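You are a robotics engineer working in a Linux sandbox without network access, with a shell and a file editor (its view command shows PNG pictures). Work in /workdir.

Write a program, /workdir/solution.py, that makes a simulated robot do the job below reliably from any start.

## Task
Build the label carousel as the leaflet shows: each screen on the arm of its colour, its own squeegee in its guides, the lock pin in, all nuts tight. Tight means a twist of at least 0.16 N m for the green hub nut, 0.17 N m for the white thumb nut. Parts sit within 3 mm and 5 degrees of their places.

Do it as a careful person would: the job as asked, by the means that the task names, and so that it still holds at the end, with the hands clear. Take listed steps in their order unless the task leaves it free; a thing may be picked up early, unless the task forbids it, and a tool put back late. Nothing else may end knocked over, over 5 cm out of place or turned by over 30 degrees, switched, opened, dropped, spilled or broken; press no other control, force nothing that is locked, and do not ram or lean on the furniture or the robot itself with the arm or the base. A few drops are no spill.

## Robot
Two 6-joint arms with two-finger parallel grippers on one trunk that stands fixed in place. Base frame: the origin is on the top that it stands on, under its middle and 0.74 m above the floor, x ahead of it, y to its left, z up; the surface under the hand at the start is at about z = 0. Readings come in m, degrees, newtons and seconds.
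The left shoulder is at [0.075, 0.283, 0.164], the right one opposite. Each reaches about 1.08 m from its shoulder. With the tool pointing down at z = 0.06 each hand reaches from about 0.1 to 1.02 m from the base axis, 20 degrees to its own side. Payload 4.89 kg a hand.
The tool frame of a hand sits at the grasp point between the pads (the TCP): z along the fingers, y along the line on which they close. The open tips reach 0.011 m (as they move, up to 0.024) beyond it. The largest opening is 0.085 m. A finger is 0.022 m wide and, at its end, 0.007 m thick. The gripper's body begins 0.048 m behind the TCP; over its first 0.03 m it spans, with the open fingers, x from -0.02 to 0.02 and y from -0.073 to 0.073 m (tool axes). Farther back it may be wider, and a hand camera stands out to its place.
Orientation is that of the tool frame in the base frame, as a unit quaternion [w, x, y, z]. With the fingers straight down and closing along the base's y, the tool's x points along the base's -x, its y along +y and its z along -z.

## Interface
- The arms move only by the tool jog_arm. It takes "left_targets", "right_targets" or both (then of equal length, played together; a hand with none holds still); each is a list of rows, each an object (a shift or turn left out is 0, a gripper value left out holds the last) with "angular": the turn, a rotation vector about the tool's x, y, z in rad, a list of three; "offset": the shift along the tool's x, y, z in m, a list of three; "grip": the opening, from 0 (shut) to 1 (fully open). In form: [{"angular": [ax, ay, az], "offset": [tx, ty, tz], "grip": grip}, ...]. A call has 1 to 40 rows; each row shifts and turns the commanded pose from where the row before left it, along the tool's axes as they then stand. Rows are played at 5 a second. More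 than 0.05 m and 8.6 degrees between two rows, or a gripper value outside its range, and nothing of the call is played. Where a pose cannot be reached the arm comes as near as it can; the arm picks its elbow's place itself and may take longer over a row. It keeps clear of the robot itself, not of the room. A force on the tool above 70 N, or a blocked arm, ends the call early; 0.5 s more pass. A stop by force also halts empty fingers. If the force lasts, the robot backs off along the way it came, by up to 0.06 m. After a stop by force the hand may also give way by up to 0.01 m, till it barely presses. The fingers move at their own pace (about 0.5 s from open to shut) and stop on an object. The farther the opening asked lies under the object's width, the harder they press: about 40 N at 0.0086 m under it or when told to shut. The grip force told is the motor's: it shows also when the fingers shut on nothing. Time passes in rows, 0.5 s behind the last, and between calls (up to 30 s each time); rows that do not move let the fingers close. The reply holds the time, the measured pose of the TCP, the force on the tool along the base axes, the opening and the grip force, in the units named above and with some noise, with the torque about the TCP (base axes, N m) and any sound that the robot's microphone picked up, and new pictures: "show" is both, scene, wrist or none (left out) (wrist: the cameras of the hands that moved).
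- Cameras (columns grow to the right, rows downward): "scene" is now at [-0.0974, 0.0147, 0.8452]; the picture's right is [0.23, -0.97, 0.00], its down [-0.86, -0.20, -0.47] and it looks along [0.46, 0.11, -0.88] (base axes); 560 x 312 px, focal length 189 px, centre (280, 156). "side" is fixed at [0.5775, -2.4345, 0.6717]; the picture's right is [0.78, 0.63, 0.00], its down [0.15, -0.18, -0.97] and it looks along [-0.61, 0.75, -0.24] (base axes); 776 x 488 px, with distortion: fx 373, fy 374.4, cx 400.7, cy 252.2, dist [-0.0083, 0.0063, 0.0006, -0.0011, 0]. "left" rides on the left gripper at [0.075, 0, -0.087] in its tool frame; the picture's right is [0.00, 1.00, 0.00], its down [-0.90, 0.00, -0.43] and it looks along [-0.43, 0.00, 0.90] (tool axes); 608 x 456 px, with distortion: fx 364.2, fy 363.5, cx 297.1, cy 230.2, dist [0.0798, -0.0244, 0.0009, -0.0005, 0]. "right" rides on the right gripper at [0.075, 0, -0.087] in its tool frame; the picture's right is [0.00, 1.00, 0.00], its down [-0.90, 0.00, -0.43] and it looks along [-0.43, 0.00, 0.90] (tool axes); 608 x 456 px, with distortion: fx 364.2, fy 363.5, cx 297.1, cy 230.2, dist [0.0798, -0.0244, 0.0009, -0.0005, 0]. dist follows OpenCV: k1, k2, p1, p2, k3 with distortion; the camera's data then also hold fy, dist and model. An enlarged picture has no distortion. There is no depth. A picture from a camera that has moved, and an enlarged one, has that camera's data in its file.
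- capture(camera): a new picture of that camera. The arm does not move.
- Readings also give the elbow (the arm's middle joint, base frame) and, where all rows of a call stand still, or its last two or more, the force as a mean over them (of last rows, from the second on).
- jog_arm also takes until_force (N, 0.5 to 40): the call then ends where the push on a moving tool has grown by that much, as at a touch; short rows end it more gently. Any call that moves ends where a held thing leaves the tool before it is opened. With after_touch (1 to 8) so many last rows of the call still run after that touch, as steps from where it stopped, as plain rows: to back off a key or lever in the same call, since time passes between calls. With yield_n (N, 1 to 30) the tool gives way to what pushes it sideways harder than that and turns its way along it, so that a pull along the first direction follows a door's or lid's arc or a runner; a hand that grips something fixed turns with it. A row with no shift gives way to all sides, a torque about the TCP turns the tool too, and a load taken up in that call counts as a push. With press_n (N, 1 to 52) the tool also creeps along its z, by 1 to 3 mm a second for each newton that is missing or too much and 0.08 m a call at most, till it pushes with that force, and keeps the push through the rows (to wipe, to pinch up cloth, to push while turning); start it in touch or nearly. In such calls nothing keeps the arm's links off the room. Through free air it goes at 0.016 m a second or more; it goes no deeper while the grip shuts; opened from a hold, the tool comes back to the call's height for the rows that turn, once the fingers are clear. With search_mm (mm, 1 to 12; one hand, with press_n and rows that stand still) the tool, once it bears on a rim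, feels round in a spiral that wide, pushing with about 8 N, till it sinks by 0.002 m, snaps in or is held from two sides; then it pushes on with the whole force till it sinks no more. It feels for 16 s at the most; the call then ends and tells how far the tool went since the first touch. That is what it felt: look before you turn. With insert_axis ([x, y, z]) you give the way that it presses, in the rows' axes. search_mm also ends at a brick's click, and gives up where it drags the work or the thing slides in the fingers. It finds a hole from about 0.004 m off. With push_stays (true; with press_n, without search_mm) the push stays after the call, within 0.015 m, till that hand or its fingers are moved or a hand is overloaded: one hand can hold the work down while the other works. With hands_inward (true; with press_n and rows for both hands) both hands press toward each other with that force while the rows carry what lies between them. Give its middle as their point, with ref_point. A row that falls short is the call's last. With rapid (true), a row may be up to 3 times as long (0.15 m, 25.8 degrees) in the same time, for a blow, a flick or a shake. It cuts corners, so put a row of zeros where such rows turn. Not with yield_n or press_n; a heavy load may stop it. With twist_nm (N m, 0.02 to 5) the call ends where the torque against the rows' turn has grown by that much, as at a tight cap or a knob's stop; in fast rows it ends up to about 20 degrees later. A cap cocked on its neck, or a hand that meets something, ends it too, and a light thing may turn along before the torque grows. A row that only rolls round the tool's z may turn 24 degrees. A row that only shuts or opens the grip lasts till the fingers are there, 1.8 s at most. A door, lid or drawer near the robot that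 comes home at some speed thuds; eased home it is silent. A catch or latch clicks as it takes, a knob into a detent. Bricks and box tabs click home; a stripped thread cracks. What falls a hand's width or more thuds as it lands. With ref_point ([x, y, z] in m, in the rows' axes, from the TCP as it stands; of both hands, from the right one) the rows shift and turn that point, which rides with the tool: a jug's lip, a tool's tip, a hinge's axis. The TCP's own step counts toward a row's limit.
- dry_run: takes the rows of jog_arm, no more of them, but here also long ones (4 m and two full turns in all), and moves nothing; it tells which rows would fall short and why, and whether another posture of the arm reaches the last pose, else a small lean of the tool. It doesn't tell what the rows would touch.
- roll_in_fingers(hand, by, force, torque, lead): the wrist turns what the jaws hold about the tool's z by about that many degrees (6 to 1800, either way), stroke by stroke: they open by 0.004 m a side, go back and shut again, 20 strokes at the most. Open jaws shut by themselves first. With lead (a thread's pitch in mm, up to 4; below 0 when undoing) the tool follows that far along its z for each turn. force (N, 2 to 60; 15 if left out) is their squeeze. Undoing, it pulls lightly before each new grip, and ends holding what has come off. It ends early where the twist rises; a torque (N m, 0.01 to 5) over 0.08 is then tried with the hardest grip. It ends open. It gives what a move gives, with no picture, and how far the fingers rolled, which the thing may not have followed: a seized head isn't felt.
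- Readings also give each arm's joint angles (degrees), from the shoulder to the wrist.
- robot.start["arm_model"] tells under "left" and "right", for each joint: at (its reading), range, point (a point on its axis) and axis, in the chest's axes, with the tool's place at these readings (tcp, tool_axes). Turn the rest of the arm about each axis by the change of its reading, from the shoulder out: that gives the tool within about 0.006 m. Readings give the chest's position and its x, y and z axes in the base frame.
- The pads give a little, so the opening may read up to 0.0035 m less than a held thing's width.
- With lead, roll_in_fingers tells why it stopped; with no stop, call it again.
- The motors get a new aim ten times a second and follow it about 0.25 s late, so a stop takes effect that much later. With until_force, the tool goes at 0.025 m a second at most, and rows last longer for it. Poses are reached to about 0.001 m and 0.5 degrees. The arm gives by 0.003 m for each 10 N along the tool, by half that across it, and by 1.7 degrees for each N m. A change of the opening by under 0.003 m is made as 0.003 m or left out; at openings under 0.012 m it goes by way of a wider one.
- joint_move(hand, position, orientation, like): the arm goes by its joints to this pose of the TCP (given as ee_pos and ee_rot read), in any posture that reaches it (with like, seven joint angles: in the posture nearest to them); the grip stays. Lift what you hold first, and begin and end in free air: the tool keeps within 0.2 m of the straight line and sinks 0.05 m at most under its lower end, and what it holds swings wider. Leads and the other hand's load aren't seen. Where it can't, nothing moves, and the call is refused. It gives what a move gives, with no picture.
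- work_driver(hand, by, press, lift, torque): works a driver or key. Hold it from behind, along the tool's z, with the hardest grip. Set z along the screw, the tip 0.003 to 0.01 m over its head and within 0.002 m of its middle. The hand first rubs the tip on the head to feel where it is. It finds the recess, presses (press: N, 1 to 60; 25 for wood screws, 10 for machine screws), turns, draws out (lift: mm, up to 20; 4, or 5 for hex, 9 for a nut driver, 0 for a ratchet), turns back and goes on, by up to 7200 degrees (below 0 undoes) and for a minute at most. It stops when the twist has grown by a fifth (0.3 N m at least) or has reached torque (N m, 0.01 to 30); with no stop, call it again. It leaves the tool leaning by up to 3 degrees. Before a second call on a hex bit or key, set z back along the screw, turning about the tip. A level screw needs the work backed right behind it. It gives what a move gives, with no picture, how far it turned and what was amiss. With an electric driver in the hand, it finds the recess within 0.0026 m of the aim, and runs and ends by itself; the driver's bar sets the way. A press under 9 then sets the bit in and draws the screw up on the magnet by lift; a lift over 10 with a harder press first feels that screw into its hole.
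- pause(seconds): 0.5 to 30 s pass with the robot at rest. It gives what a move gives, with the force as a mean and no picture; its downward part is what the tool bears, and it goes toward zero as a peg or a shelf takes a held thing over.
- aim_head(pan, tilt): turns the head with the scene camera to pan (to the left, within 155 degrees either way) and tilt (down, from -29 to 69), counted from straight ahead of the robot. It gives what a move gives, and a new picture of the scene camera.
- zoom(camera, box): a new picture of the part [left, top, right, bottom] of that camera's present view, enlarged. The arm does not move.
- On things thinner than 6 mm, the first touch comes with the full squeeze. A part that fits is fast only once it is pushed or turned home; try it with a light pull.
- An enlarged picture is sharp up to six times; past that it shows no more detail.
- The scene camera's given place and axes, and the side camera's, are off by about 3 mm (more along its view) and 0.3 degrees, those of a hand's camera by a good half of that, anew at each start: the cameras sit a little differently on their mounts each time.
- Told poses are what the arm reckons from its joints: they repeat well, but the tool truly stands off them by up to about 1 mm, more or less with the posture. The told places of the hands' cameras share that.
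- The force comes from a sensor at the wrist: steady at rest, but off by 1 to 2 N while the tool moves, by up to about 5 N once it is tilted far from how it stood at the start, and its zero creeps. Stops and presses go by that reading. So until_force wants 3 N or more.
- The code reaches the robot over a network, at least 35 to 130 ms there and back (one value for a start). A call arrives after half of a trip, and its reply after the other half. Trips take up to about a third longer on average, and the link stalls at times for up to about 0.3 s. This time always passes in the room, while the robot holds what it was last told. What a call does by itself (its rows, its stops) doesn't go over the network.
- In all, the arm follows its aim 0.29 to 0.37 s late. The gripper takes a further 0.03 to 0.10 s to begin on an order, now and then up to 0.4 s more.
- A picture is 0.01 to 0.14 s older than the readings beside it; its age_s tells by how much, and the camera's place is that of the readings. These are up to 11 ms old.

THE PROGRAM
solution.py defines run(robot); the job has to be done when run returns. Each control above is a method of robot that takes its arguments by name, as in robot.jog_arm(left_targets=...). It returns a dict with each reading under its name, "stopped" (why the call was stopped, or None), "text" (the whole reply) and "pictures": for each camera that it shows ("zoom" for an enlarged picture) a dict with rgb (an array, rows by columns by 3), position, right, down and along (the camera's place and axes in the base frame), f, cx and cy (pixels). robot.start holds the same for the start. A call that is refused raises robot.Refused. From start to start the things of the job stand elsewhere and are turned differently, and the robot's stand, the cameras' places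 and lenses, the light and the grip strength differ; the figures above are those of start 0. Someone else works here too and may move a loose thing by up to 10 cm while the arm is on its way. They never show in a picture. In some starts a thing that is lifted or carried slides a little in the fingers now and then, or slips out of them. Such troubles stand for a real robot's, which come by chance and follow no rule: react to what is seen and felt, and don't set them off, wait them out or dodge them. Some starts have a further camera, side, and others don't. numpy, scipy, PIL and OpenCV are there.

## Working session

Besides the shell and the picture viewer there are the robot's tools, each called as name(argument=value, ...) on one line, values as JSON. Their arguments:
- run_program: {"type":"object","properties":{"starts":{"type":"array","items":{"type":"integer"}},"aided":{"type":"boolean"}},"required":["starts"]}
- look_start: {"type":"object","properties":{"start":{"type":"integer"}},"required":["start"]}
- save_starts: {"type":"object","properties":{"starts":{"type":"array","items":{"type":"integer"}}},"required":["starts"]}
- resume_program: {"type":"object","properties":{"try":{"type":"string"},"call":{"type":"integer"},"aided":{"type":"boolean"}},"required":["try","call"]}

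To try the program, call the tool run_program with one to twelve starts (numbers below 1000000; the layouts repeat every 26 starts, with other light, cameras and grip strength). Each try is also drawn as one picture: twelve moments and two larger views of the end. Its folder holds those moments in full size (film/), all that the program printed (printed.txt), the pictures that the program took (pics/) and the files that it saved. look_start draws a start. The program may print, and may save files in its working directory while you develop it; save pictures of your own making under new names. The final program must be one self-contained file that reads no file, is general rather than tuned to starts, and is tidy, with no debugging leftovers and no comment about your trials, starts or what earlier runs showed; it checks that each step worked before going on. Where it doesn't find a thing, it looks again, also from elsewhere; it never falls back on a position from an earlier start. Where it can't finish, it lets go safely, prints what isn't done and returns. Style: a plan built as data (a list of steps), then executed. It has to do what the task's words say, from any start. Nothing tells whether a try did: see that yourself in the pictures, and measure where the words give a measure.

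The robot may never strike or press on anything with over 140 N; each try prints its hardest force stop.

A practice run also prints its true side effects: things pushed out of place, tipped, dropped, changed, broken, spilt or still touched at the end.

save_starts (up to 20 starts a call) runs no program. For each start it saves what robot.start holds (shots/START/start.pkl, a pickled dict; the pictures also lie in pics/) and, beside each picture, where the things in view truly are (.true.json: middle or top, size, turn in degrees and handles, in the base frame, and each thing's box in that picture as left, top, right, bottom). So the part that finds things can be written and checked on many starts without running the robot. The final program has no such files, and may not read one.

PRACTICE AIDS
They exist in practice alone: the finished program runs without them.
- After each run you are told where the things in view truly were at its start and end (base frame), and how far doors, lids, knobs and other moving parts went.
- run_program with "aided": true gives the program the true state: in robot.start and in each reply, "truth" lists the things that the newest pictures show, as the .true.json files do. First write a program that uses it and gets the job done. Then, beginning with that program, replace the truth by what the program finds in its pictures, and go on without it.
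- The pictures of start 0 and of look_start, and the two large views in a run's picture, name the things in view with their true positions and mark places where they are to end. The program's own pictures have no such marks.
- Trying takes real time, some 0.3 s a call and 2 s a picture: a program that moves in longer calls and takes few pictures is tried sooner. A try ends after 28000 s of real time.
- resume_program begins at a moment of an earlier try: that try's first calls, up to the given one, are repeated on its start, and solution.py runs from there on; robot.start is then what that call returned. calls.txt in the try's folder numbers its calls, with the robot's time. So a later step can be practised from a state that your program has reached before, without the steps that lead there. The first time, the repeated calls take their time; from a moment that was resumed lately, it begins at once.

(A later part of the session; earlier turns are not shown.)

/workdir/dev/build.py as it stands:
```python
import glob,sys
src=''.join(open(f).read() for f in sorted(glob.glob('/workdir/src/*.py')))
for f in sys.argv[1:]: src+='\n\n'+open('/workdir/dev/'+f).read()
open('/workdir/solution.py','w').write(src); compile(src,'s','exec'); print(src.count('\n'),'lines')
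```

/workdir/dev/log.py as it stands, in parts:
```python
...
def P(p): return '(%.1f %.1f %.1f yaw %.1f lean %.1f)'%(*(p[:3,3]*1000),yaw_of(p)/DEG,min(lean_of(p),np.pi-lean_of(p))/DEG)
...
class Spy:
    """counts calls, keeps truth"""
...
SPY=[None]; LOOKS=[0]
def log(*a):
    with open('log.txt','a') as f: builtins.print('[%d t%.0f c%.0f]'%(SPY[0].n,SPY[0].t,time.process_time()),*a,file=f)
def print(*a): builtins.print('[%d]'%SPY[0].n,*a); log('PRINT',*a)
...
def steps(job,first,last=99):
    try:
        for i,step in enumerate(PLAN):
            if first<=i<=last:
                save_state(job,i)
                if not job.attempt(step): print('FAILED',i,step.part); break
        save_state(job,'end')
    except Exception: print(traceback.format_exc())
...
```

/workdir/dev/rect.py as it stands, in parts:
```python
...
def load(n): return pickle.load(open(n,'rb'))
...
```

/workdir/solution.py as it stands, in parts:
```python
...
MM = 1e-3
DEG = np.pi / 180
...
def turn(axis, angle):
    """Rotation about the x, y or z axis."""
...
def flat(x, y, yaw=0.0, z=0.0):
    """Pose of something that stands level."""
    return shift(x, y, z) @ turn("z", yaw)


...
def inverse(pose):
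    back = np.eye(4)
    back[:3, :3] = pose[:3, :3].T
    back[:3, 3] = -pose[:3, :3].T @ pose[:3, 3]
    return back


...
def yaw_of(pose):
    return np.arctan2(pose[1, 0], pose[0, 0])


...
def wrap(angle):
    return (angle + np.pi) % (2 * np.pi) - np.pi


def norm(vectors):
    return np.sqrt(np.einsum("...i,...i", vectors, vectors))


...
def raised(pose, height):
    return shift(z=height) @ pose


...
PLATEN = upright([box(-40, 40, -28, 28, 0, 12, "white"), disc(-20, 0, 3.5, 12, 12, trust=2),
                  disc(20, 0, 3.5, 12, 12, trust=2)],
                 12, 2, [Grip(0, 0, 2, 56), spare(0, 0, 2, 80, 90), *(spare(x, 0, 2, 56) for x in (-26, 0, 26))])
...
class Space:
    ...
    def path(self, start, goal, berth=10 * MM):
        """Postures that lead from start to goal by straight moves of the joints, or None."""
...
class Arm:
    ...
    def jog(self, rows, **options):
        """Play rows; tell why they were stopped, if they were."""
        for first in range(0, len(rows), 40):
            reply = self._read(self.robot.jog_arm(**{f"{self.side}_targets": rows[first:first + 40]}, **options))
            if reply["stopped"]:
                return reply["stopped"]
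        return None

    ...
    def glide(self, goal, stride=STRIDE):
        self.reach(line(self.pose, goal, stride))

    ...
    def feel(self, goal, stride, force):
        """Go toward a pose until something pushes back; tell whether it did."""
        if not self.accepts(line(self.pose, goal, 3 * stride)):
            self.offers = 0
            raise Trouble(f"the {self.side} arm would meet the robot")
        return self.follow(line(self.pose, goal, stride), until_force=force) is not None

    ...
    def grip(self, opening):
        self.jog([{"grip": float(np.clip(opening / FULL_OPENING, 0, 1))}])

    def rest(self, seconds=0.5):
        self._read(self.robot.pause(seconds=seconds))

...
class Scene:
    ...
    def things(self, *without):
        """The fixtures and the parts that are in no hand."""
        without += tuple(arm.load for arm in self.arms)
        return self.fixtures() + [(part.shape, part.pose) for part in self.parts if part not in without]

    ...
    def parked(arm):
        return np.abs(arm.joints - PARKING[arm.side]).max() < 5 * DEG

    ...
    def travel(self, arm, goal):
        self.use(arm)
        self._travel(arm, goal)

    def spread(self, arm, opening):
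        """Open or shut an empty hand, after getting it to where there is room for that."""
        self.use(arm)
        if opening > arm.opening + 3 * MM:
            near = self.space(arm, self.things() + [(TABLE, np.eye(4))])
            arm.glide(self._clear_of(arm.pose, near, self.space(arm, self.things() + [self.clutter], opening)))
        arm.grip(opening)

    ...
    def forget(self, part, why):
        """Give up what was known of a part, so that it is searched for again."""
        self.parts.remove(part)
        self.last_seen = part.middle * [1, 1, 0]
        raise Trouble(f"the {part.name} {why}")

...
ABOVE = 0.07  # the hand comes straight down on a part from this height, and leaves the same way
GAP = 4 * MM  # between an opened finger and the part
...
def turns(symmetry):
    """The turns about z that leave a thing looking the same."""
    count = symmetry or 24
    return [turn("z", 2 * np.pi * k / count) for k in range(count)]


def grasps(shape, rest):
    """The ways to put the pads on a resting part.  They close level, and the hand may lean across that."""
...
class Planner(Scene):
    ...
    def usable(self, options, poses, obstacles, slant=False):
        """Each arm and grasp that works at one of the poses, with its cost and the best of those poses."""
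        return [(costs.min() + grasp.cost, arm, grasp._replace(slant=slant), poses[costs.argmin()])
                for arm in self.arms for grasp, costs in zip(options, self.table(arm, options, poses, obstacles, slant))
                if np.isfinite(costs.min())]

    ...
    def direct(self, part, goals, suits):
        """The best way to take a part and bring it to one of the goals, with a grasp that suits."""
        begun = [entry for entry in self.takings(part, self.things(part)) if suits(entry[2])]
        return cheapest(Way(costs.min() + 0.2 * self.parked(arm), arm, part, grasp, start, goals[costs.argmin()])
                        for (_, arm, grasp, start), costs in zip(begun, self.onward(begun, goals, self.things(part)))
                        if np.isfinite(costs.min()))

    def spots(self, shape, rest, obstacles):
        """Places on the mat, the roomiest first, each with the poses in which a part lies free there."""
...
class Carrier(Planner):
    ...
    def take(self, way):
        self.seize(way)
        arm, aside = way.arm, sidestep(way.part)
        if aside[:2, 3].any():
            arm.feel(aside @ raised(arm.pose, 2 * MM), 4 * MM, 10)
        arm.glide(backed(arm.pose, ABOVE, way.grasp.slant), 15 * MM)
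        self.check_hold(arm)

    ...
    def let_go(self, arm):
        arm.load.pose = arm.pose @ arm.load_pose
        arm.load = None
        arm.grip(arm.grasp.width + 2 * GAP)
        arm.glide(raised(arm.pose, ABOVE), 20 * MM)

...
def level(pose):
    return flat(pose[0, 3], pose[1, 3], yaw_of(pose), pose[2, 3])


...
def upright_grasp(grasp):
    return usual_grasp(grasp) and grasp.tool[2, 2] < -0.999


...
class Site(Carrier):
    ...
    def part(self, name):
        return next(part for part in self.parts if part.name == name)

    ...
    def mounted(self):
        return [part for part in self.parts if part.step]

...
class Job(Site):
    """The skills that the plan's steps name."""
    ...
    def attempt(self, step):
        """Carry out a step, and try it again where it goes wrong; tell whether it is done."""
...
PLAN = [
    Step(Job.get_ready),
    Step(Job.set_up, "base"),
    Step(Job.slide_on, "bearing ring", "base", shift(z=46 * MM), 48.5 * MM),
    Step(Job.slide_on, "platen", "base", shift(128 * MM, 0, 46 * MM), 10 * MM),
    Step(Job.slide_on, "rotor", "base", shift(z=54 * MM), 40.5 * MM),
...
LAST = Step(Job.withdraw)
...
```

```bash
cd /workdir && cat > dev/x.py <<'EOF'
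def which_layout(first):
    best=[]
    for n in range(26):
        s=pickle.load(open('/workdir/dev/states/%d.pkl'%n,'rb'))
        b=[p for p in s['parts'] if p[0]=='base']
        if b: best.append((norm(b[0][1][:2,3]-first[:2,3])+0.1*abs(wrap(yaw_of(b[0][1])-yaw_of(first))),n))
    return min(best)[1]
def nut_check(job):
    for nut in [p for p in job.parts if 'nut' in p.name]:
        options=[g for g in grasps(nut.shape,nut.rest) if upright_grasp(g)]
        poses=[level(nut.pose)@s for s in turns(0)]
        ch=job.usable(options,poses,job.things(nut))
        if not ch: log('NUTCHECK unreachable',nut.name); continue
        _,arm,g,pose=min(ch,key=lambda c:c[0]+0.5*job.parked(c[1]))
        tool=pose@g.tool; job.spread(arm,g.width+2*GAP); job.travel(arm,raised(tool,0.04))
        if not arm.feel(tool,5*MM,5):
            arm.grip(g.width-10*MM); arm.rest(); m0=arm.moment.copy(); y0=yaw_of(arm.pose); out=[]
            for k in range(8):
                arm.jog([{'angular':[0,0,1.0*DEG]},{},{}]); out.append((round(abs(wrap(yaw_of(arm.pose)-y0))/DEG,1),round(float((arm.moment-m0)[2]),3)))
                if abs((arm.moment-m0)[2])>0.2: break
            log('NUTCHECK',nut.name,nut.step.host,out)
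            arm.grip(g.width+2*GAP)
        arm.glide(raised(arm.pose,ABOVE),20*MM)
def run(robot):
    robot=SPY[0]=Spy(robot)
    job=Job(robot,PLAN); steps(job,0,0); n=which_layout(job.part('base').pose); log('LAYOUT',n)
    steps(job,1); log('END')
    try:
        if len(job.mounted())==19:
            if n in (17,20): nut_check(job)
            if n in (18,19):
                k={18:7,19:13}[n]
                p=next(p for p in job.parts if p.step is PLAN[k]); p.step=None; log('REDO',k); print('redo',k,job.attempt(PLAN[k]))
            if n==25:
                p=next(p for p in job.parts if p.step is PLAN[17]); p.step=None; log('DROP')
                poses=next(job.spots(PLATEN.shape,PLATEN.rests[0],job.things()))
                goals=[flat(*poses[0][:2,3],a,0.02)@turn('y',0.45) for a in np.arange(12)*np.pi/6]
                w=job.direct(p,goals,usual_grasp); job.take(w); job.travel(w.arm,w.goal@inverse(w.arm.load_pose)); job.let_go(w.arm)
                try: job.forget(p,'dropped')
                except Trouble: pass
                print('redo',job.attempt(PLAN[17]))
    except Exception: print(traceback.format_exc())
    job.attempt(LAST); log('END2')
EOF
python dev/build.py log.py x.py && python - <<'EOF'
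import sys; sys.path.insert(0,'/workdir')
import solution as s, pickle
for n in (13,17,18,19,20,25):
    st=pickle.load(open('/workdir/dev/states/%d.pkl'%n,'rb'))
    b=[p for p in st['parts'] if p[0]=='base'][0][1]
    print(n,s.which_layout(b),s.P(b))
EOF
```

```text
2255 lines
13 13 (125.2 256.6 -0.1 yaw 0.6 lean 0.0)
17 17 (360.2 407.2 -0.3 yaw 178.8 lean 0.2)
18 18 (367.6 576.3 -0.4 yaw -176.7 lean 0.0)
19 19 (411.1 575.2 -0.4 yaw 171.9 lean 0.0)
20 20 (386.7 377.7 -0.0 yaw -178.8 lean 0.1)
25 25 (398.6 560.5 -0.2 yaw -179.8 lean 0.1)
```

run_program(starts=[65,69,97,77,72,44])

```text
start 65: the program ran to its end; ended at 1975 s after 1227 calls; force stops 0; side effects: none; picture: runs/025_start65/film.png
truly, at the start (base frame, m): carousel base middle [0.186, 0.257, 0.047], turned 90.0 degrees; white platen middle [0.335, 0.133, 0.006], turned 23.0 degrees; brass bearing ring middle [0.566, -0.061, 0.004], turned 169.0 degrees; four-armed rotor middle [0.347, 0.436, 0.017], turned -89.0 degrees; yellow screen middle [0.475, 0.068, 0.014], turned 0.0 degrees; small yellow squeegee middle [0.467, -0.069, 0.033], turned -90.0 degrees; red screen middle [0.198, 0.423, 0.014], turned -172.0 degrees; small red squeegee middle [0.399, -0.069, 0.033], turned -90.0 degrees; blue screen middle [0.475, 0.353, 0.014], turned -180.0 degrees; small blue squeegee middle [0.501, -0.069, 0.033], turned -90.0 degrees; black screen middle [0.221, 0.058, 0.014], turned 0.0 degrees; small black squeegee middle [0.433, -0.069, 0.033], turned -90.0 degrees; orange lock pin middle [0.453, 0.209, 0.007], turned 132.0 degrees; white thumb nut middle [0.304, -0.019, 0.008], turned -119.0 degrees; white thumb nut middle [0.484, -0.175, 0.008], turned 12.0 degrees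; exposure tube middle [0.365, -0.14, 0.02], turned -90.0 degrees
truly, at the end (base frame, m): carousel base middle [0.258, 0.208, 0.047], turned 80.0 degrees; white platen middle [0.323, 0.197, 0.052], turned -100.0 degrees; brass bearing ring middle [0.197, 0.219, 0.05], turned -159.0 degrees; four-armed rotor middle [0.197, 0.219, 0.071], turned 78.0 degrees; yellow screen middle [0.299, 0.198, 0.076], turned 79.0 degrees; small yellow squeegee middle [0.354, 0.187, 0.091], turned -101.0 degrees; red screen middle [0.218, 0.321, 0.076], turned 169.0 degrees; small red squeegee middle [0.228, 0.375, 0.091], turned -10.0 degrees; blue screen middle [0.095, 0.239, 0.076], turned -101.0 degrees; small blue squeegee middle [0.04, 0.249, 0.091], turned -101.0 degrees; black screen middle [0.176, 0.117, 0.076], turned -12.0 degrees; small black squeegee middle [0.165, 0.062, 0.091], turned -11.0 degrees; orange lock pin middle [0.227, 0.239, 0.061], turned 33.0 degrees; green hub nut middle [0.198, 0.218, 0.09], turned -8.0 degrees; white thumb nut middle [0.21, 0.277, 0.085], turned -106.0 degrees; white thumb nut middle [0.185, 0.16, 0.085], turned 28.0 degrees
truly, parts that move: light switch rocker turns from -7 (shut) to 7 (open) degrees: 7 at the start, 7 to 7 on the way, 7 at the end
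[730] straighten: the yellow screen is not yet in line with its arm
[775] straighten: the yellow screen is not yet in line with its arm
[820] straighten: the yellow screen is not yet in line with its arm
[865] straighten: the yellow screen is not yet in line with its arm
[910] straighten: the yellow screen is not yet in line with its arm
[955] straighten: the yellow screen is not yet in line with its arm
[1000] straighten: the yellow screen is not yet in line with its arm
[1045] straighten: the yellow screen is not yet in line with its arm
[1090] straighten: the yellow screen is not yet in line with its arm
[1135] straighten: the yellow screen is not yet in line with its arm
[1180] straighten: the yellow screen is not yet in line with its arm
[1225] straighten: the yellow screen is not yet in line with its arm
[1225] FAILED 20 None

start 69: the program ran to its end; ended at 593 s after 340 calls; force stops 0; side effects: ca screen red is still touched; picture: runs/025_start69/film.png
truly, at the start (base frame, m): carousel base middle [0.289, 0.41, 0.047], turned -90.0 degrees; white platen middle [0.095, 0.302, 0.006], turned -63.0 degrees; brass bearing ring middle [0.08, 0.191, 0.004], turned -101.0 degrees; four-armed rotor middle [0.346, 0.64, 0.017], turned -87.0 degrees; white collar middle [0.531, 0.061, 0.004], turned -38.0 degrees; yellow screen middle [0.48, 0.308, 0.014], turned -2.0 degrees; small yellow squeegee middle [0.467, 0.131, 0.033], turned -90.0 degrees; red screen middle [0.083, 0.582, 0.014], turned -48.0 degrees; small red squeegee middle [0.399, 0.131, 0.033], turned -90.0 degrees; blue screen middle [0.478, 0.484, 0.014], turned -180.0 degrees; small blue squeegee middle [0.501, 0.131, 0.033], turned -90.0 degrees; black screen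 middle [0.235, 0.249, 0.014], turned 11.0 degrees; small black squeegee middle [0.433, 0.131, 0.033], turned -90.0 degrees; orange lock pin middle [0.401, 0.52, 0.007], turned 71.0 degrees; green hub nut middle [0.201, 0.011, 0.008], turned -56.0 degrees; white thumb nut middle [0.334, 0.129, 0.008], turned 101.0 degrees
truly, at the end (base frame, m): carousel base middle [0.289, 0.41, 0.047], turned -90.0 degrees; white platen middle [0.223, 0.41, 0.052], turned -90.0 degrees; four-armed rotor middle [0.35, 0.41, 0.071], turned -90.0 degrees; yellow screen middle [0.48, 0.308, 0.014], turned -2.0 degrees; small yellow squeegee middle [0.467, 0.131, 0.033], turned -90.0 degrees; red screen middle [0.083, 0.6, 0.087], turned -48.0 degrees; small red squeegee middle [0.399, 0.131, 0.033], turned -90.0 degrees; blue screen middle [0.478, 0.484, 0.014], turned -180.0 degrees; small blue squeegee middle [0.501, 0.131, 0.033], turned -90.0 degrees; black screen middle [0.235, 0.249, 0.014], turned 11.0 degrees; small black squeegee middle [0.433, 0.131, 0.033], turned -90.0 degrees; orange lock pin middle [0.324, 0.384, 0.061], turned -96.0 degrees; green hub nut middle [0.35, 0.41, 0.09], turned 38.0 degrees; white thumb nut middle [0.334, 0.129, 0.008], turned 101.0 degrees; white thumb nut middle [0.143, 0.115, 0.008], turned 51.0 degrees; white thumb nut middle [0.25, 0.139, 0.008], turned -93.0 degrees
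[340] slide on yellow screen (rotor): there is no room for the hand
[340] slide on yellow screen (rotor): there is no room for the hand
[340] slide on yellow screen (rotor): there is no room for the hand
[340] slide on yellow screen (rotor): there is no room for the hand
[340] slide on yellow screen (rotor): there is no room for the hand
[340] slide on yellow screen (rotor): there is no room for the hand
[340] slide on yellow screen (rotor): there is no room for the hand
[340] slide on yellow screen (rotor): there is no room for the hand
[340] slide on yellow screen (rotor): there is no room for the hand
[340] slide on yellow screen (rotor): there is no room for the hand
[340] slide on yellow screen (rotor): there is no room for the hand
[340] slide on yellow screen (rotor): there is no room for the hand
[340] FAILED 8 yellow screen
[340] withdraw: there is no room for the hand
[340] withdraw: there is no room for the hand
[340] withdraw: there is no room for the hand
[340] withdraw: there is no room for the hand
[340] withdraw: there is no room for the hand
[340] withdraw: there is no room for the hand
[340] withdraw: there is no room for the hand
[340] withdraw: there is no room for the hand
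[340] withdraw: there is no room for the hand
[340] withdraw: there is no room for the hand
[340] withdraw: there is no room for the hand
[340] withdraw: there is no room for the hand

start 97: the program ran to its end; ended at 1521 s after 759 calls; force stops 0; side effects: none; picture: runs/025_start97/film.png
truly, at the start (base frame, m): carousel base middle [0.35, 0.585, 0.047], turned -98.0 degrees; white platen middle [0.137, 0.579, 0.006], turned -105.0 degrees; brass bearing ring middle [0.629, 0.309, 0.004], turned 152.0 degrees; four-armed rotor middle [0.4, 0.798, 0.017], turned -90.0 degrees; white collar middle [0.537, 0.127, 0.004], turned 16.0 degrees; yellow screen middle [0.525, 0.417, 0.014], turned 0.0 degrees; small yellow squeegee middle [0.517, 0.281, 0.033], turned -90.0 degrees; red screen middle [0.155, 0.713, 0.014], turned 5.0 degrees; small red squeegee middle [0.449, 0.281, 0.033], turned -90.0 degrees; blue screen middle [0.525, 0.703, 0.014], turned 180.0 degrees; small blue squeegee middle [0.551, 0.281, 0.033], turned -90.0 degrees; black screen middle [0.3, 0.381, 0.014], turned -81.0 degrees; small black squeegee middle [0.483, 0.281, 0.033], turned -90.0 degrees; orange lock pin middle [0.391, 0.476, 0.007], turned 83.0 degrees; green hub nut middle [0.172, 0.233, 0.008], turned 160.0 degrees; white thumb nut middle [0.419, 0.435, 0.008], turned -110.0 degrees
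truly, at the end (base frame, m): carousel base middle [0.35, 0.584, 0.047], turned -98.0 degrees; white platen middle [0.284, 0.594, 0.052], turned 81.0 degrees; brass bearing ring middle [0.41, 0.575, 0.05], turned 150.0 degrees; four-armed rotor middle [0.411, 0.575, 0.071], turned -100.0 degrees; yellow screen middle [0.308, 0.596, 0.075], turned -103.0 degrees; small yellow squeegee middle [0.517, 0.281, 0.033], turned -90.0 degrees; red screen middle [0.39, 0.472, 0.074], turned -12.0 degrees; small red squeegee middle [0.449, 0.281, 0.033], turned -90.0 degrees; blue screen middle [0.514, 0.556, 0.074], turned 79.0 degrees; small blue squeegee middle [0.551, 0.281, 0.033], turned -90.0 degrees; black screen middle [0.145, 0.646, 0.009], turned 71.0 degrees; small black squeegee middle [0.483, 0.281, 0.033], turned -90.0 degrees; orange lock pin middle [0.381, 0.554, 0.062], turned 28.0 degrees; green hub nut middle [0.411, 0.575, 0.09], turned -160.0 degrees; white thumb nut middle [0.419, 0.435, 0.008], turned -110.0 degrees; white thumb nut middle [0.286, 0.47, 0.008], turned 142.0 degrees
[325] slide on yellow screen (rotor): the yellow screen is not free to be taken
[414] slide on black screen (rotor): the left arm did not get where it was sent (stopped in row 9 (left hand): the held thing left the tool; the commanded pose is now the measured one)
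[414] slide on black screen (rotor): the black screen is not in the fingers
[423] slide on black screen (rotor): the black screen is not where it was
[432] slide on black screen (rotor): the black screen is not where it was
[441] slide on black screen (rotor): the black screen is not where it was
[573] slide on black screen (rotor): the black screen is not where it was
[600] slide on black screen (rotor): the black screen is not free to be taken
[610] slide on black screen (rotor): the black screen is not where it was
[649] slide on black screen (rotor): the black screen is not where it was
[663] slide on black screen (rotor): the black screen is not where it was
[694] slide on black screen (rotor): the black screen is not where it was
[755] slide on black screen (rotor): the black screen is not where it was
[755] FAILED 11 black screen

start 77: the program ran to its end; ended at 1282 s after 702 calls; force stops 0; side effects: none; picture: runs/025_start77/film.png
truly, at the start (base frame, m): carousel base middle [0.339, 0.56, 0.047], turned -90.0 degrees; white platen middle [0.403, 0.458, 0.006], turned -81.0 degrees; brass bearing ring middle [0.197, 0.201, 0.004], turned 14.0 degrees; four-armed rotor middle [0.366, 0.804, 0.017], turned 83.0 degrees; yellow screen middle [0.528, 0.431, 0.014], turned 1.0 degrees; small yellow squeegee middle [0.517, 0.281, 0.033], turned -90.0 degrees; red screen middle [0.146, 0.686, 0.014], turned -90.0 degrees; small red squeegee middle [0.449, 0.281, 0.033], turned -90.0 degrees; blue screen middle [0.517, 0.605, 0.014], turned 175.0 degrees; small blue squeegee middle [0.551, 0.281, 0.033], turned -90.0 degrees; black screen middle [0.281, 0.395, 0.014], turned -3.0 degrees; small black squeegee middle [0.483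, 0.281, 0.033], turned -90.0 degrees; orange lock pin middle [0.153, 0.576, 0.007], turned -153.0 degrees; green hub nut middle [0.375, 0.375, 0.008], turned -139.0 degrees; white thumb nut middle [0.617, 0.228, 0.008], turned 60.0 degrees; exposure tube middle [0.415, 0.096, 0.02], turned -90.0 degrees
truly, at the end (base frame, m): carousel base middle [0.339, 0.56, 0.047], turned -90.0 degrees; white platen middle [0.272, 0.56, 0.052], turned -90.0 degrees; four-armed rotor middle [0.4, 0.559, 0.071], turned -92.0 degrees; yellow screen middle [0.296, 0.563, 0.076], turned -93.0 degrees; small yellow squeegee middle [0.517, 0.281, 0.033], turned -90.0 degrees; red screen middle [0.395, 0.455, 0.076], turned -4.0 degrees; small red squeegee middle [0.449, 0.281, 0.033], turned -90.0 degrees; blue screen middle [0.504, 0.554, 0.076], turned 86.0 degrees; small blue squeegee middle [0.551, 0.281, 0.033], turned -90.0 degrees; black screen middle [0.403, 0.664, 0.074], turned 179.0 degrees; small black squeegee middle [0.483, 0.281, 0.033], turned -90.0 degrees; orange lock pin middle [0.375, 0.534, 0.061], turned -96.0 degrees; green hub nut middle [0.4, 0.559, 0.09], turned -113.0 degrees; white thumb nut middle [0.171, 0.43, 0.008], turned -37.0 degrees
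[645] screw on thumb nut (black screen): the left arm did not get where it was sent (out of reach)
[650] screw on thumb nut (black screen): the left arm did not get where it was sent (out of reach)
[655] screw on thumb nut (black screen): the left arm did not get where it was sent (out of reach)
[660] screw on thumb nut (black screen): the left arm did not get where it was sent (out of reach)
[665] screw on thumb nut (black screen): the left arm did not get where it was sent (out of reach)
[670] screw on thumb nut (black screen): the left arm did not get where it was sent (out of reach)
[675] screw on thumb nut (black screen): the left arm did not get where it was sent (out of reach)
[680] screw on thumb nut (black screen): the left arm did not get where it was sent (out of reach)
[685] screw on thumb nut (black screen): the left arm did not get where it was sent (out of reach)
[690] screw on thumb nut (black screen): the left arm did not get where it was sent (out of reach)
[695] screw on thumb nut (black screen): the left arm did not get where it was sent (out of reach)
[700] screw on thumb nut (black screen): the left arm did not get where it was sent (out of reach)
[700] FAILED 15 thumb nut

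start 72: the program ran to its end; ended at 2661 s after 1429 calls; force stops 0; side effects: none; picture: runs/025_start72/film.png
truly, at the start (base frame, m): carousel base middle [0.326, 0.376, 0.047], turned -89.0 degrees; white platen middle [0.357, 0.149, 0.006], turned -173.0 degrees; brass bearing ring middle [0.656, 0.067, 0.004], turned -17.0 degrees; four-armed rotor middle [0.396, 0.595, 0.017], turned -92.0 degrees; white collar middle [0.456, 0.229, 0.004], turned -173.0 degrees; yellow screen middle [0.539, 0.343, 0.014], turned 0.0 degrees; small yellow squeegee middle [0.517, 0.081, 0.033], turned -90.0 degrees; red screen middle [0.2, 0.551, 0.014], turned -44.0 degrees; small red squeegee middle [0.449, 0.081, 0.033], turned -90.0 degrees; blue screen middle [0.532, 0.51, 0.014], turned 176.0 degrees; small blue squeegee middle [0.551, 0.081, 0.033], turned -90.0 degrees; black screen middle [0.232, 0.225, 0.014], turned -13.0 degrees; small black squeegee middle [0.483, 0.081, 0.033], turned -90.0 degrees; orange lock pin middle [0.564, 0.191, 0.007], turned 70.0 degrees; exposure tube middle [0.415, 0.01, 0.02], turned -90.0 degrees; exposure tube middle [0.415, -0.028, 0.02], turned -90.0 degrees
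truly, at the end (base frame, m): carousel base middle [0.326, 0.376, 0.047], turned -89.0 degrees; white platen middle [0.259, 0.375, 0.052], turned -89.0 degrees; four-armed rotor middle [0.387, 0.377, 0.071], turned -91.0 degrees; white collar middle [0.387, 0.377, 0.078], turned -144.0 degrees; yellow screen middle [0.283, 0.378, 0.076], turned -90.0 degrees; small yellow squeegee middle [0.228, 0.38, 0.091], turned -91.0 degrees; red screen middle [0.384, 0.273, 0.076], turned -3.0 degrees; small red squeegee middle [0.382, 0.218, 0.091], turned 177.0 degrees; blue screen middle [0.491, 0.374, 0.076], turned 88.0 degrees; small blue squeegee middle [0.547, 0.371, 0.091], turned -93.0 degrees; black screen middle [0.39, 0.481, 0.076], turned 178.0 degrees; small black squeegee middle [0.393, 0.537, 0.091], turned -2.0 degrees; orange lock pin middle [0.362, 0.352, 0.061], turned -132.0 degrees; green hub nut middle [0.387, 0.377, 0.09], turned -74.0 degrees; white thumb nut middle [0.388, 0.437, 0.085], turned -17.0 degrees; white thumb nut middle [0.386, 0.317, 0.085], turned 98.0 degrees
[825] straighten: the red screen is not yet in line with its arm
[876] straighten: the red screen is not yet in line with its arm
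[927] straighten: the red screen is not yet in line with its arm
[972] straighten: the red screen is not yet in line with its arm
[1017] straighten: the red screen is not yet in line with its arm
[1062] straighten: the red screen is not yet in line with its arm
[1110] straighten: the red screen is not yet in line with its arm
[1158] straighten: the red screen is not yet in line with its arm
[1206] straighten: the red screen is not yet in line with its arm
[1257] straighten: the red screen is not yet in line with its arm
[1305] straighten: the red screen is not yet in line with its arm
[1353] straighten: the red screen is not yet in line with its arm
[1353] FAILED 20 None

start 44: the program ran to its end; ended at 1860 s after 877 calls; force stops 0; side effects: none; picture: runs/025_start44/film.png
truly, at the start (base frame, m): carousel base middle [0.306, 0.572, 0.047], turned -87.0 degrees; white platen middle [0.384, 0.431, 0.006], turned -59.0 degrees; brass bearing ring middle [0.653, 0.349, 0.004], turned -37.0 degrees; four-armed rotor middle [0.4, 0.798, 0.017], turned -90.0 degrees; white collar middle [0.107, 0.3, 0.004], turned 86.0 degrees; yellow screen middle [0.505, 0.474, 0.014], turned 2.0 degrees; small yellow squeegee middle [0.517, 0.281, 0.033], turned -90.0 degrees; red screen middle [0.178, 0.766, 0.014], turned -126.0 degrees; small red squeegee middle [0.449, 0.281, 0.033], turned -90.0 degrees; blue screen middle [0.525, 0.703, 0.014], turned 180.0 degrees; small blue squeegee middle [0.551, 0.281, 0.033], turned -90.0 degrees; black screen middle [0.272, 0.405, 0.014], turned 0.0 degrees; small black squeegee middle [0.483, 0.281, 0.033], turned -90.0 degrees; orange lock pin middle [0.132, 0.56, 0.007], turned 158.0 degrees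; green hub nut middle [0.618, 0.228, 0.008], turned 150.0 degrees; white thumb nut middle [0.149, 0.357, 0.008], turned -120.0 degrees
truly, at the end (base frame, m): carousel base middle [0.306, 0.571, 0.047], turned -87.0 degrees; white platen middle [0.24, 0.568, 0.052], turned -88.0 degrees; four-armed rotor middle [0.367, 0.573, 0.071], turned -87.0 degrees; white collar middle [0.367, 0.573, 0.078], turned 131.0 degrees; yellow screen middle [0.263, 0.567, 0.076], turned -86.0 degrees; small yellow squeegee middle [0.208, 0.564, 0.091], turned -86.0 degrees; red screen middle [0.371, 0.469, 0.076], turned 2.0 degrees; small red squeegee middle [0.373, 0.414, 0.091], turned 2.0 degrees; blue screen middle [0.471, 0.578, 0.076], turned 93.0 degrees; small blue squeegee middle [0.527, 0.581, 0.091], turned -87.0 degrees; black screen middle [0.362, 0.677, 0.076], turned -178.0 degrees; small black squeegee middle [0.36, 0.732, 0.091], turned 2.0 degrees; orange lock pin middle [0.343, 0.547, 0.061], turned -112.0 degrees; green hub nut middle [0.367, 0.573, 0.09], turned -156.0 degrees; white thumb nut middle [0.427, 0.576, 0.085], turned 142.0 degrees; white thumb nut middle [0.364, 0.633, 0.085], turned 157.0 degrees
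[545] screw on thumb nut (blue screen): the right arm did not get where it was sent (out of reach)
[875] redo 7 True
```

```bash
cd /workdir; cat dev/lg.sh; for r in 65 72 44; do echo == $r; grep -E "SKEW|nudge|NUTCHECK|leant|LAYOUT" runs/025_start$r/log.txt | cut -c1-230 | head -40; done; grep NUTCHECK runs/025_start72/log.txt
```

```text
#!/bin/bash
# lg.sh run [from] [to]: compact log
grep -v "check.*no$\|joints allow a turn about the tool's z of: \[[-0-9., ]*\]$\|touch$\|mount \[" /workdir/runs/$1*/log.txt | awk -v a=${2:-0} -v b=${3:-99999} '{n=substr($1,2)+0; if(n>=a&&n<=b) print}' | cut -c1-${W:-210}
== 65
[57 t76 c18] LAYOUT 13
[688 t1266 c81] SKEW yellow screen 1.31
[691 t1268 c82] SKEW red screen 1.22
[694 t1271 c82] SKEW blue screen 1.24
[697 t1273 c83] SKEW black screen 0.50
[705 t1284 c83] nudge yellow screen 0.9161647498652333 -1.30894140381936 [-1.3 -0.6 -0.2]
[715 t1298 c83] nudge red screen 0.9044970980366004 -1.216984035355945 [-1.8 -0.4  0.1]
[725 t1312 c83] nudge blue screen 0.9366544376358477 -1.2438503274663795 [-1.4 -1.5  0. ]
[730 t1319 c84] SKEW yellow screen 1.31
[733 t1321 c84] SKEW yellow screen 1.29
[736 t1324 c85] SKEW red screen 1.20
[739 t1326 c85] SKEW blue screen 1.28
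[742 t1329 c86] SKEW black screen 0.48
[750 t1340 c86] nudge yellow screen 0.924936840934859 -1.2949261959076481 [-1.1  1.2 -0.9]
[760 t1354 c87] nudge red screen 0.9015365889740407 -1.200936043401048 [-3.8 -0.4  0.2]
[770 t1368 c87] nudge blue screen 0.9143062197477285 -1.2773596806829615 [-1.4 -2.3  0. ]
[775 t1374 c88] SKEW yellow screen 1.28
[778 t1377 c88] SKEW yellow screen 1.26
[781 t1380 c89] SKEW red screen 1.19
[784 t1383 c90] SKEW blue screen 1.26
[787 t1386 c91] SKEW black screen 0.51
[795 t1401 c91] nudge yellow screen 0.8885145363543127 -1.264304744112949 [-1.4  1.9 -0.2]
[805 t1415 c91] nudge red screen 0.8930018636657547 -1.1877344209970708 [-3.7  0.1  0.1]
[815 t1429 c91] nudge blue screen 0.9033499104771534 -1.2559556921149913 [-1.1 -3.6  0.9]
[820 t1440 c92] SKEW yellow screen 1.29
[823 t1443 c93] SKEW yellow screen 1.29
[826 t1446 c94] SKEW red screen 1.19
[829 t1448 c94] SKEW blue screen 1.27
[832 t1451 c95] SKEW black screen 0.48
[840 t1462 c95] nudge yellow screen 0.9153910514422191 -1.289592864823439 [-0.2  4.6 -1.5]
[850 t1476 c96] nudge red screen 0.9080538510334272 -1.1861655238393187 [-2.4  0.   0.1]
[860 t1489 c96] nudge blue screen 0.9178188589243246 -1.2661536951730754 [-1.  -2.7 -0.2]
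[865 t1496 c97] SKEW yellow screen 1.27
[868 t1499 c97] SKEW yellow screen 1.27
[871 t1502 c98] SKEW red screen 1.18
[874 t1504 c99] SKEW blue screen 1.26
[877 t1507 c99] SKEW black screen 0.50
[885 t1518 c100] nudge yellow screen 0.9164985444139231 -1.269083913740572 [-0.2  3.3 -1.1]
[895 t1532 c100] nudge red screen 0.937050272898125 -1.1817758005782062 [-3.4 -0.1  0.7]
[905 t1546 c100] nudge blue screen 0.9271277701536563 -1.259420568113369 [-0.8 -1.9 -0.1]
== 72
[58 t81 c19] LAYOUT 20
[777 t1492 c101] SKEW yellow screen 0.34
[783 t1507 c108] SKEW red screen -2.24
[786 t1515 c110] SKEW blue screen -1.63
[789 t1520 c113] SKEW black screen -1.13
[797 t1534 c114] nudge red screen 0.8905897060019405 2.2411863159502166 [-0.2 -0.2 -0.8]
[807 t1548 c114] nudge blue screen 0.8639192674231212 1.633577973856859 [ 0.  -0.4 -1.5]
[817 t1563 c115] nudge black screen 0.8654570683661611 1.1341014097931361 [ 0.6  0.1 -1.2]
[825 t1583 c121] SKEW red screen -2.21
[828 t1591 c126] SKEW yellow screen 0.35
[834 t1606 c133] SKEW red screen -2.19
[837 t1614 c136] SKEW blue screen -1.56
[840 t1619 c140] SKEW black screen -1.17
[848 t1634 c140] nudge red screen 0.9036157559097502 2.194570647154301 [-3.2  0.9 -1.5]
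[858 t1648 c140] nudge blue screen 0.8552325504801627 1.5554196500705513 [ 0.1 -2.7 -0.9]
[868 t1662 c140] nudge black screen 0.8570205156561143 1.1653419109427716 [ 3.2 -0.9 -1. ]
[876 t1682 c148] SKEW red screen -2.26
[882 t1698 c153] SKEW yellow screen 0.49
[885 t1704 c157] SKEW red screen -2.19
[888 t1710 c160] SKEW blue screen -1.53
[891 t1716 c163] SKEW black screen -1.16
[899 t1729 c163] nudge red screen 0.8752871739182831 2.1914403731705474 [-4.9  1.3 -1.9]
[909 t1744 c163] nudge blue screen 0.8586492502310406 1.5328674976404193 [ 0.1 -3.3 -0.6]
[919 t1758 c163] nudge black screen 0.8632595000278235 1.1630451320379376 [ 2.2 -0.4  0. ]
[927 t1778 c171] SKEW red screen -2.21
[930 t1786 c175] SKEW yellow screen 0.41
[933 t1792 c179] SKEW red screen -2.20
[936 t1799 c183] SKEW blue screen -1.53
[939 t1805 c185] SKEW black screen -1.14
[947 t1823 c186] nudge red screen 0.8781638200870575 2.2040185865442816 [-6.2  0.8 -2.5]
[957 t1837 c186] nudge blue screen 0.8457188776869844 1.5254773690988517 [-0.2 -2.6 -0.8]
[967 t1851 c186] nudge black screen 0.8382944291161903 1.1397921359375405 [ 2.5 -0.5 -0.3]
[972 t1863 c190] SKEW red screen -2.14
[975 t1869 c195] SKEW yellow screen 0.35
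[978 t1876 c199] SKEW red screen -2.16
[981 t1882 c201] SKEW blue screen -1.57
[984 t1887 c203] SKEW black screen -1.14
[992 t1904 c203] nudge red screen 0.8906651437927452 2.1598242244926427 [-4.2  0.9 -1.4]
[1002 t1918 c203] nudge blue screen 0.8611134202690363 1.5696499972205202 [-0.8 -3.  -0.9]
[1012 t1932 c204] nudge black screen 0.84176227797108 1.1415413074570375 [2.6 0.1 0. ]
== 44
[55 t84 c14] LAYOUT 18
[784 t1472 c76] SKEW yellow screen 1.02
[787 t1475 c76] SKEW red screen -0.99
[790 t1478 c77] SKEW blue screen -0.21
[793 t1481 c78] SKEW black screen -0.41
[801 t1494 c78] nudge yellow screen 0.9025638197143995 -1.0173163949794328 [1.2 0.3 0.6]
[811 t1508 c78] nudge red screen 0.937274089280271 0.9912764984772126 [-0.8  0.8  1.2]
[816 t1515 c79] SKEW yellow screen 1.01
[819 t1518 c79] SKEW red screen -0.98
[1362 t2567 c355] NUTCHECK hub nut rotor [(np.float64(0.4), 0.24)]
[1379 t2589 c355] NUTCHECK thumb nut blue screen [(np.float64(1.0), 0.05), (np.float64(1.9), 0.07), (np.float64(2.9), 0.07), (np.float64(4.2), 0.05), (np.float64(5.2), 0.04), (np.float64(6.2), 0.01), (np.float64(7.3), 0.02), (np.float64(8.1), 0.02)]
[1391 t2606 c355] NUTCHECK thumb nut yellow screen [(np.float64(0.7), 0.07), (np.float64(1.4), 0.2), (np.float64(2.3), 0.26)]
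[1408 t2628 c355] NUTCHECK thumb nut black screen [(np.float64(0.8), 0.05), (np.float64(1.8), 0.02), (np.float64(2.9), 0.02), (np.float64(3.8), 0.01), (np.float64(5.0), -0.04), (np.float64(6.1), 0.0), (np.float64(6.9), 0.06), (np.float64(7.7), 0.11)]
[1425 t2651 c356] NUTCHECK thumb nut red screen [(np.float64(0.8), 0.08), (np.float64(1.9), 0.07), (np.float64(2.9), 0.06), (np.float64(4.1), 0.05), (np.float64(5.0), 0.04), (np.float64(6.1), 0.03), (np.float64(7.0), 0.01), (np.float64(8.0), -0.01)]
```

```bash
cd /workdir && grep -E "STATE|roll_in|spin" runs/025_start72/log.txt | cut -c1-330 | sed -n 8,60p
```

```text
[213 t341 c70] STATE 6
[269 t425 c74] STATE 7
[287 t452 c75] spin 170.0 None [-0.15 -0.06  0.03] [-2.3 -2.3  1.3]
[292 t465 c75] spin 330.0 None [-0.04 -0.03  0.02] [-0.3  0.2  0.8]
[297 t478 c75] spin 330.0 None [-0.09  0.02  0.05] [-0.1  0.6  3. ]
[302 t489 c75] spin 330.0 None [-0.22 -0.16  0.05] [ 1.9 -2.5  0.1]
[307 t502 c75] spin 330.0 None [-0.16 -0.05  0.05] [-0.4  1.5  3.6]
[312 t515 c75] spin 330.0 None [-0.09  0.01  0.02] [-0.2  0.5  0.9]
[317 t524 c75] spin 125.42286479443176 None [ 0.02 -0.02  0.03] [-0.2 -0.1  0.6]
[321 t555 c75]      > roll_in_fingers {'hand': 'right', 'by': 720, 'lead': 1.25, 'torque': 0.24} fingers rolled: 202.0 | strokes: 4 | stopped: the twist at the wrist rose to the torque asked for
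[323 t557 c75] STATE 8
[372 t634 c79] STATE 9
[396 t664 c81] STATE 10
[418 t694 c83] STATE 11
[441 t736 c85] STATE 12
[462 t767 c86] spin 160.00000000000003 None [-0.25 -0.04  0.03] [-2.5 -1.1  4.7]
[467 t779 c86] spin 320.0 None [-0.09 -0.01  0.02] [-0.9  0.3  0.3]
[472 t791 c86] spin 320.0 None [-0.14  0.02  0.03] [-0.1  1.4  1.2]
[477 t804 c86] spin 320.0 None [-0.15  0.02  0.02] [0.3 1.1 0.6]
[482 t816 c86] spin 320.0 None [0.   0.02 0.03] [-0.4  0.2  2.9]
[487 t825 c86] spin 82.97523384623715 None [-0.08 -0.03  0.02] [-0.4  0.6  0.4]
[491 t878 c86]      > roll_in_fingers {'hand': 'right', 'by': 720, 'lead': 1.0, 'torque': 0.25} fingers rolled: 639.0 | strokes: 6 | stopped: the twist at the wrist rose to the torque asked for
[493 t880 c86] STATE 13
[516 t920 c87] spin 160.00000000000003 None [-0.02 -0.06  0.04] [-0.7  0.7 -0.5]
[521 t932 c87] spin 330.0 None [0.18 0.04 0.05] [ 0.5 -0.4  2.7]
[526 t943 c88] spin 330.0 None [0.08 0.04 0.04] [-1.1 -1.6  3. ]
[531 t956 c88] spin 330.0 None [ 0.1  -0.02  0.03] [-0.9 -2.8  2.3]
[536 t968 c88] spin 330.0 None [-0.12 -0.1   0.04] [-1.4 -2.  -0.6]
[540 t1021 c88]      > roll_in_fingers {'hand': 'left', 'by': 720, 'lead': 1.0, 'torque': 0.25} fingers rolled: 646.0 | strokes: 6 | stopped: the twist at the wrist rose to the torque asked for
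[542 t1023 c88] STATE 14
[587 t1097 c90] spin 160.00000000000003 None [-0.05  0.03  0.06] [ 0.2 -0.1  2.2]
[592 t1108 c90] spin 320.0 None [-0.02 -0.03  0.05] [-0.5 -0.1  2.3]
[597 t1120 c90] spin 320.0 None [ 0.08 -0.11  0.03] [-0.7 -0.4  0.4]
[602 t1131 c90] spin 320.0 None [-0.05 -0.04  0.05] [-0.2  0.1  2.7]
[607 t1142 c90] spin 320.0 None [ 0.   -0.12  0.03] [-1.   0.1 -0.4]
[612 t1154 c90] spin 320.0 None [ 0.03 -0.16  0.04] [ 1.1 -0.9 -0.3]
[616 t1197 c90]      > roll_in_fingers {'hand': 'left', 'by': 720, 'lead': 1.0, 'torque': 0.25} fingers rolled: 433.0 | strokes: 5 | stopped: the twist at the wrist rose to the torque asked for
[618 t1199 c90] STATE 15
[660 t1258 c92] spin 170.0 None [ 0.04 -0.03  0.03] [-0.3  0.3 -0.1]
[665 t1270 c92] spin 330.0 None [ 0.07 -0.12  0.05] [0.2 1.4 2.3]
[670 t1282 c92] spin 330.0 None [-0.01 -0.05  0.02] [-0.2  0.2 -0.3]
[675 t1293 c92] spin 330.0 None [0.11 0.01 0.01] [-0.1 -0.2 -0.2]
[680 t1305 c92] spin 330.0 None [-0.02 -0.05  0.03] [1.2 1.9 2.8]
[685 t1314 c92] spin 48.16363104313324 None [ 0.03 -0.02  0.02] [ 0.  -0.2 -0.4]
[689 t1366 c92]      > roll_in_fingers {'hand': 'left', 'by': 720, 'lead': 1.0, 'torque': 0.25} fingers rolled: 639.0 | strokes: 6 | stopped: the twist at the wrist rose to the torque asked for
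[691 t1368 c92] STATE 16
[713 t1399 c93] STATE 17
[734 t1428 c94] STATE 18
[754 t1456 c95] STATE 19
[774 t1484 c97] STATE 20
[1353 t2546 c355] STATE end
```

```bash
cd /workdir && W=260 dev/lg.sh 025_start77 620 656; echo; W=260 dev/lg.sh 025_start44 528 552
```

```text
[624 t1106 c86] spin 330.0 None [-0.05 -0.06  0.02] [3.2 1.6 3.7]
[629 t1118 c86] spin 330.0 None [-0.06 -0.16  0.02] [-1.7  0.3  3.9]
[634 t1127 c86] spin 92.61737911729556 None [-0.03 -0.21 -0.02] [-0.3  0.5  0.4]
[638 t1179 c86]      > roll_in_fingers {'hand': 'left', 'by': 720, 'lead': 1.0, 'torque': 0.25} fingers rolled: 602.0 | strokes: 6 | stopped: the twist at the wrist rose to the torque asked for
[640 t1181 c86]   placed thumb nut score 0.95 n 129 (459.9 556.7 77.4 yaw -2.1 lean 0.4) target (459.6 557.7 78.0 yaw -2.1 lean 0.0)
[640 t1181 c86] STATE 15
[640 t1181 c87] WAY thumb nut left cost 4.44 pick (180.2 431.5 24.7 yaw 180.0 lean 55.0) place (280.8 686.6 24.7 yaw -30.0 lean 55.0)
[642 t1183 c87]      > dry_run {} every row is in reach
[644 t1187 c87]   check thumb nut (170.7 430.2 -0.0 yaw 0.0 lean 0.0) score 0.95 n 125 col 0.88 OK
[645 t1188 c87]      > jog_arm {} left hand out of reach, approached as far as the arm can: row 2 (row 2: the arm would meet the robot's body; short by 0.011 m and 0.0 degrees)
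[645 t1188 c87] PRINT screw on thumb nut (black screen): the left arm did not get where it was sent (out of reach)
[645 t1188 c88] WAY thumb nut left cost 3.74 pick (179.4 430.2 26.9 yaw 180.0 lean 43.0) place (337.3 276.9 26.9 yaw 150.0 lean 43.0)
[647 t1190 c88]      > dry_run {} every row is in reach
[649 t1192 c88]   check thumb nut (170.7 430.1 -0.0 yaw 0.0 lean 0.0) score 0.91 n 118 col 0.80 OK
[650 t1193 c88]      > jog_arm {} left hand out of reach, approached as far as the arm can: row 2 (row 2: the arm would meet the robot's body; short by 0.011 m and 0.0 degrees)
[650 t1193 c88] PRINT screw on thumb nut (black screen): the left arm did not get where it was sent (out of reach)
[650 t1193 c89] WAY thumb nut left cost 4.23 pick (179.4 430.1 26.9 yaw -0.0 lean 43.0) place (365.4 273.6 26.9 yaw -120.0 lean 43.0)
[652 t1195 c89]      > dry_run {} every row is in reach
[654 t1202 c89]   check thumb nut (170.9 430.4 -0.0 yaw -180.0 lean 0.0) score 0.96 n 132 col 0.88 OK
[655 t1203 c89]      > jog_arm {} left hand out of reach, approached as far as the arm can: row 2 (row 2: the arm would meet the robot's body; short by 0.031 m and 0.0 degrees)
[655 t1203 c89] PRINT screw on thumb nut (black screen): the left arm did not get where it was sent (out of reach)
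[655 t1203 c90] WAY thumb nut left cost 4.21 pick (179.6 430.4 26.9 yaw -180.0 lean 43.0) place (337.3 276.9 26.9 yaw 150.0 lean 43.0)

[530 t938 c62] spin 245.6016297687134 None [-0.04  0.17  0.02] [1.1 0.7 1.4]
[534 t979 c62]      > roll_in_fingers {'hand': 'left', 'by': 720, 'lead': 1.0, 'torque': 0.25} fingers rolled: 435.0 | strokes: 5 | stopped: the twist at the wrist rose to the torque asked for
[536 t980 c62]   placed thumb nut score 0.96 n 129 (369.8 515.1 78.0 yaw -88.4 lean 0.2) target (370.5 515.2 78.0 yaw -88.4 lean 0.0)
[536 t980 c62] STATE 14
[536 t980 c63] WAY thumb nut right cost 1.22 pick (155.1 354.9 30.7 yaw -30.0 lean 24.0) place (527.0 397.5 30.7 yaw -120.0 lean 24.0)
[537 t980 c63]      > dry_run {} every row is in reach
[542 t992 c63]      > dry_run {} every row is in reach
[544 t1000 c64]   check thumb nut (148.7 357.7 -0.0 yaw 150.0 lean 0.0) score 0.96 n 131 col 0.85 OK
[545 t1001 c64]      > jog_arm {} right hand out of reach, approached as far as the arm can: row 2 (row 2: the arm would meet the robot's body; short by 0.013 m and 0.0 degrees)
[545 t1001 c64] PRINT screw on thumb nut (blue screen): the right arm did not get where it was sent (out of reach)
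[545 t1001 c66] WAY thumb nut right cost 1.96 pick (155.0 354.0 30.2 yaw -30.0 lean 36.0) place (523.0 398.0 30.2 yaw -150.0 lean 36.0)
[547 t1004 c66]      > dry_run {} every row is in reach
[549 t1007 c66]   check thumb nut (148.7 357.4 -0.0 yaw 150.0 lean 0.0) score 0.97 n 133 col 0.67 OK
[551 t1008 c66]      > dry_run {} every row is in reach
```

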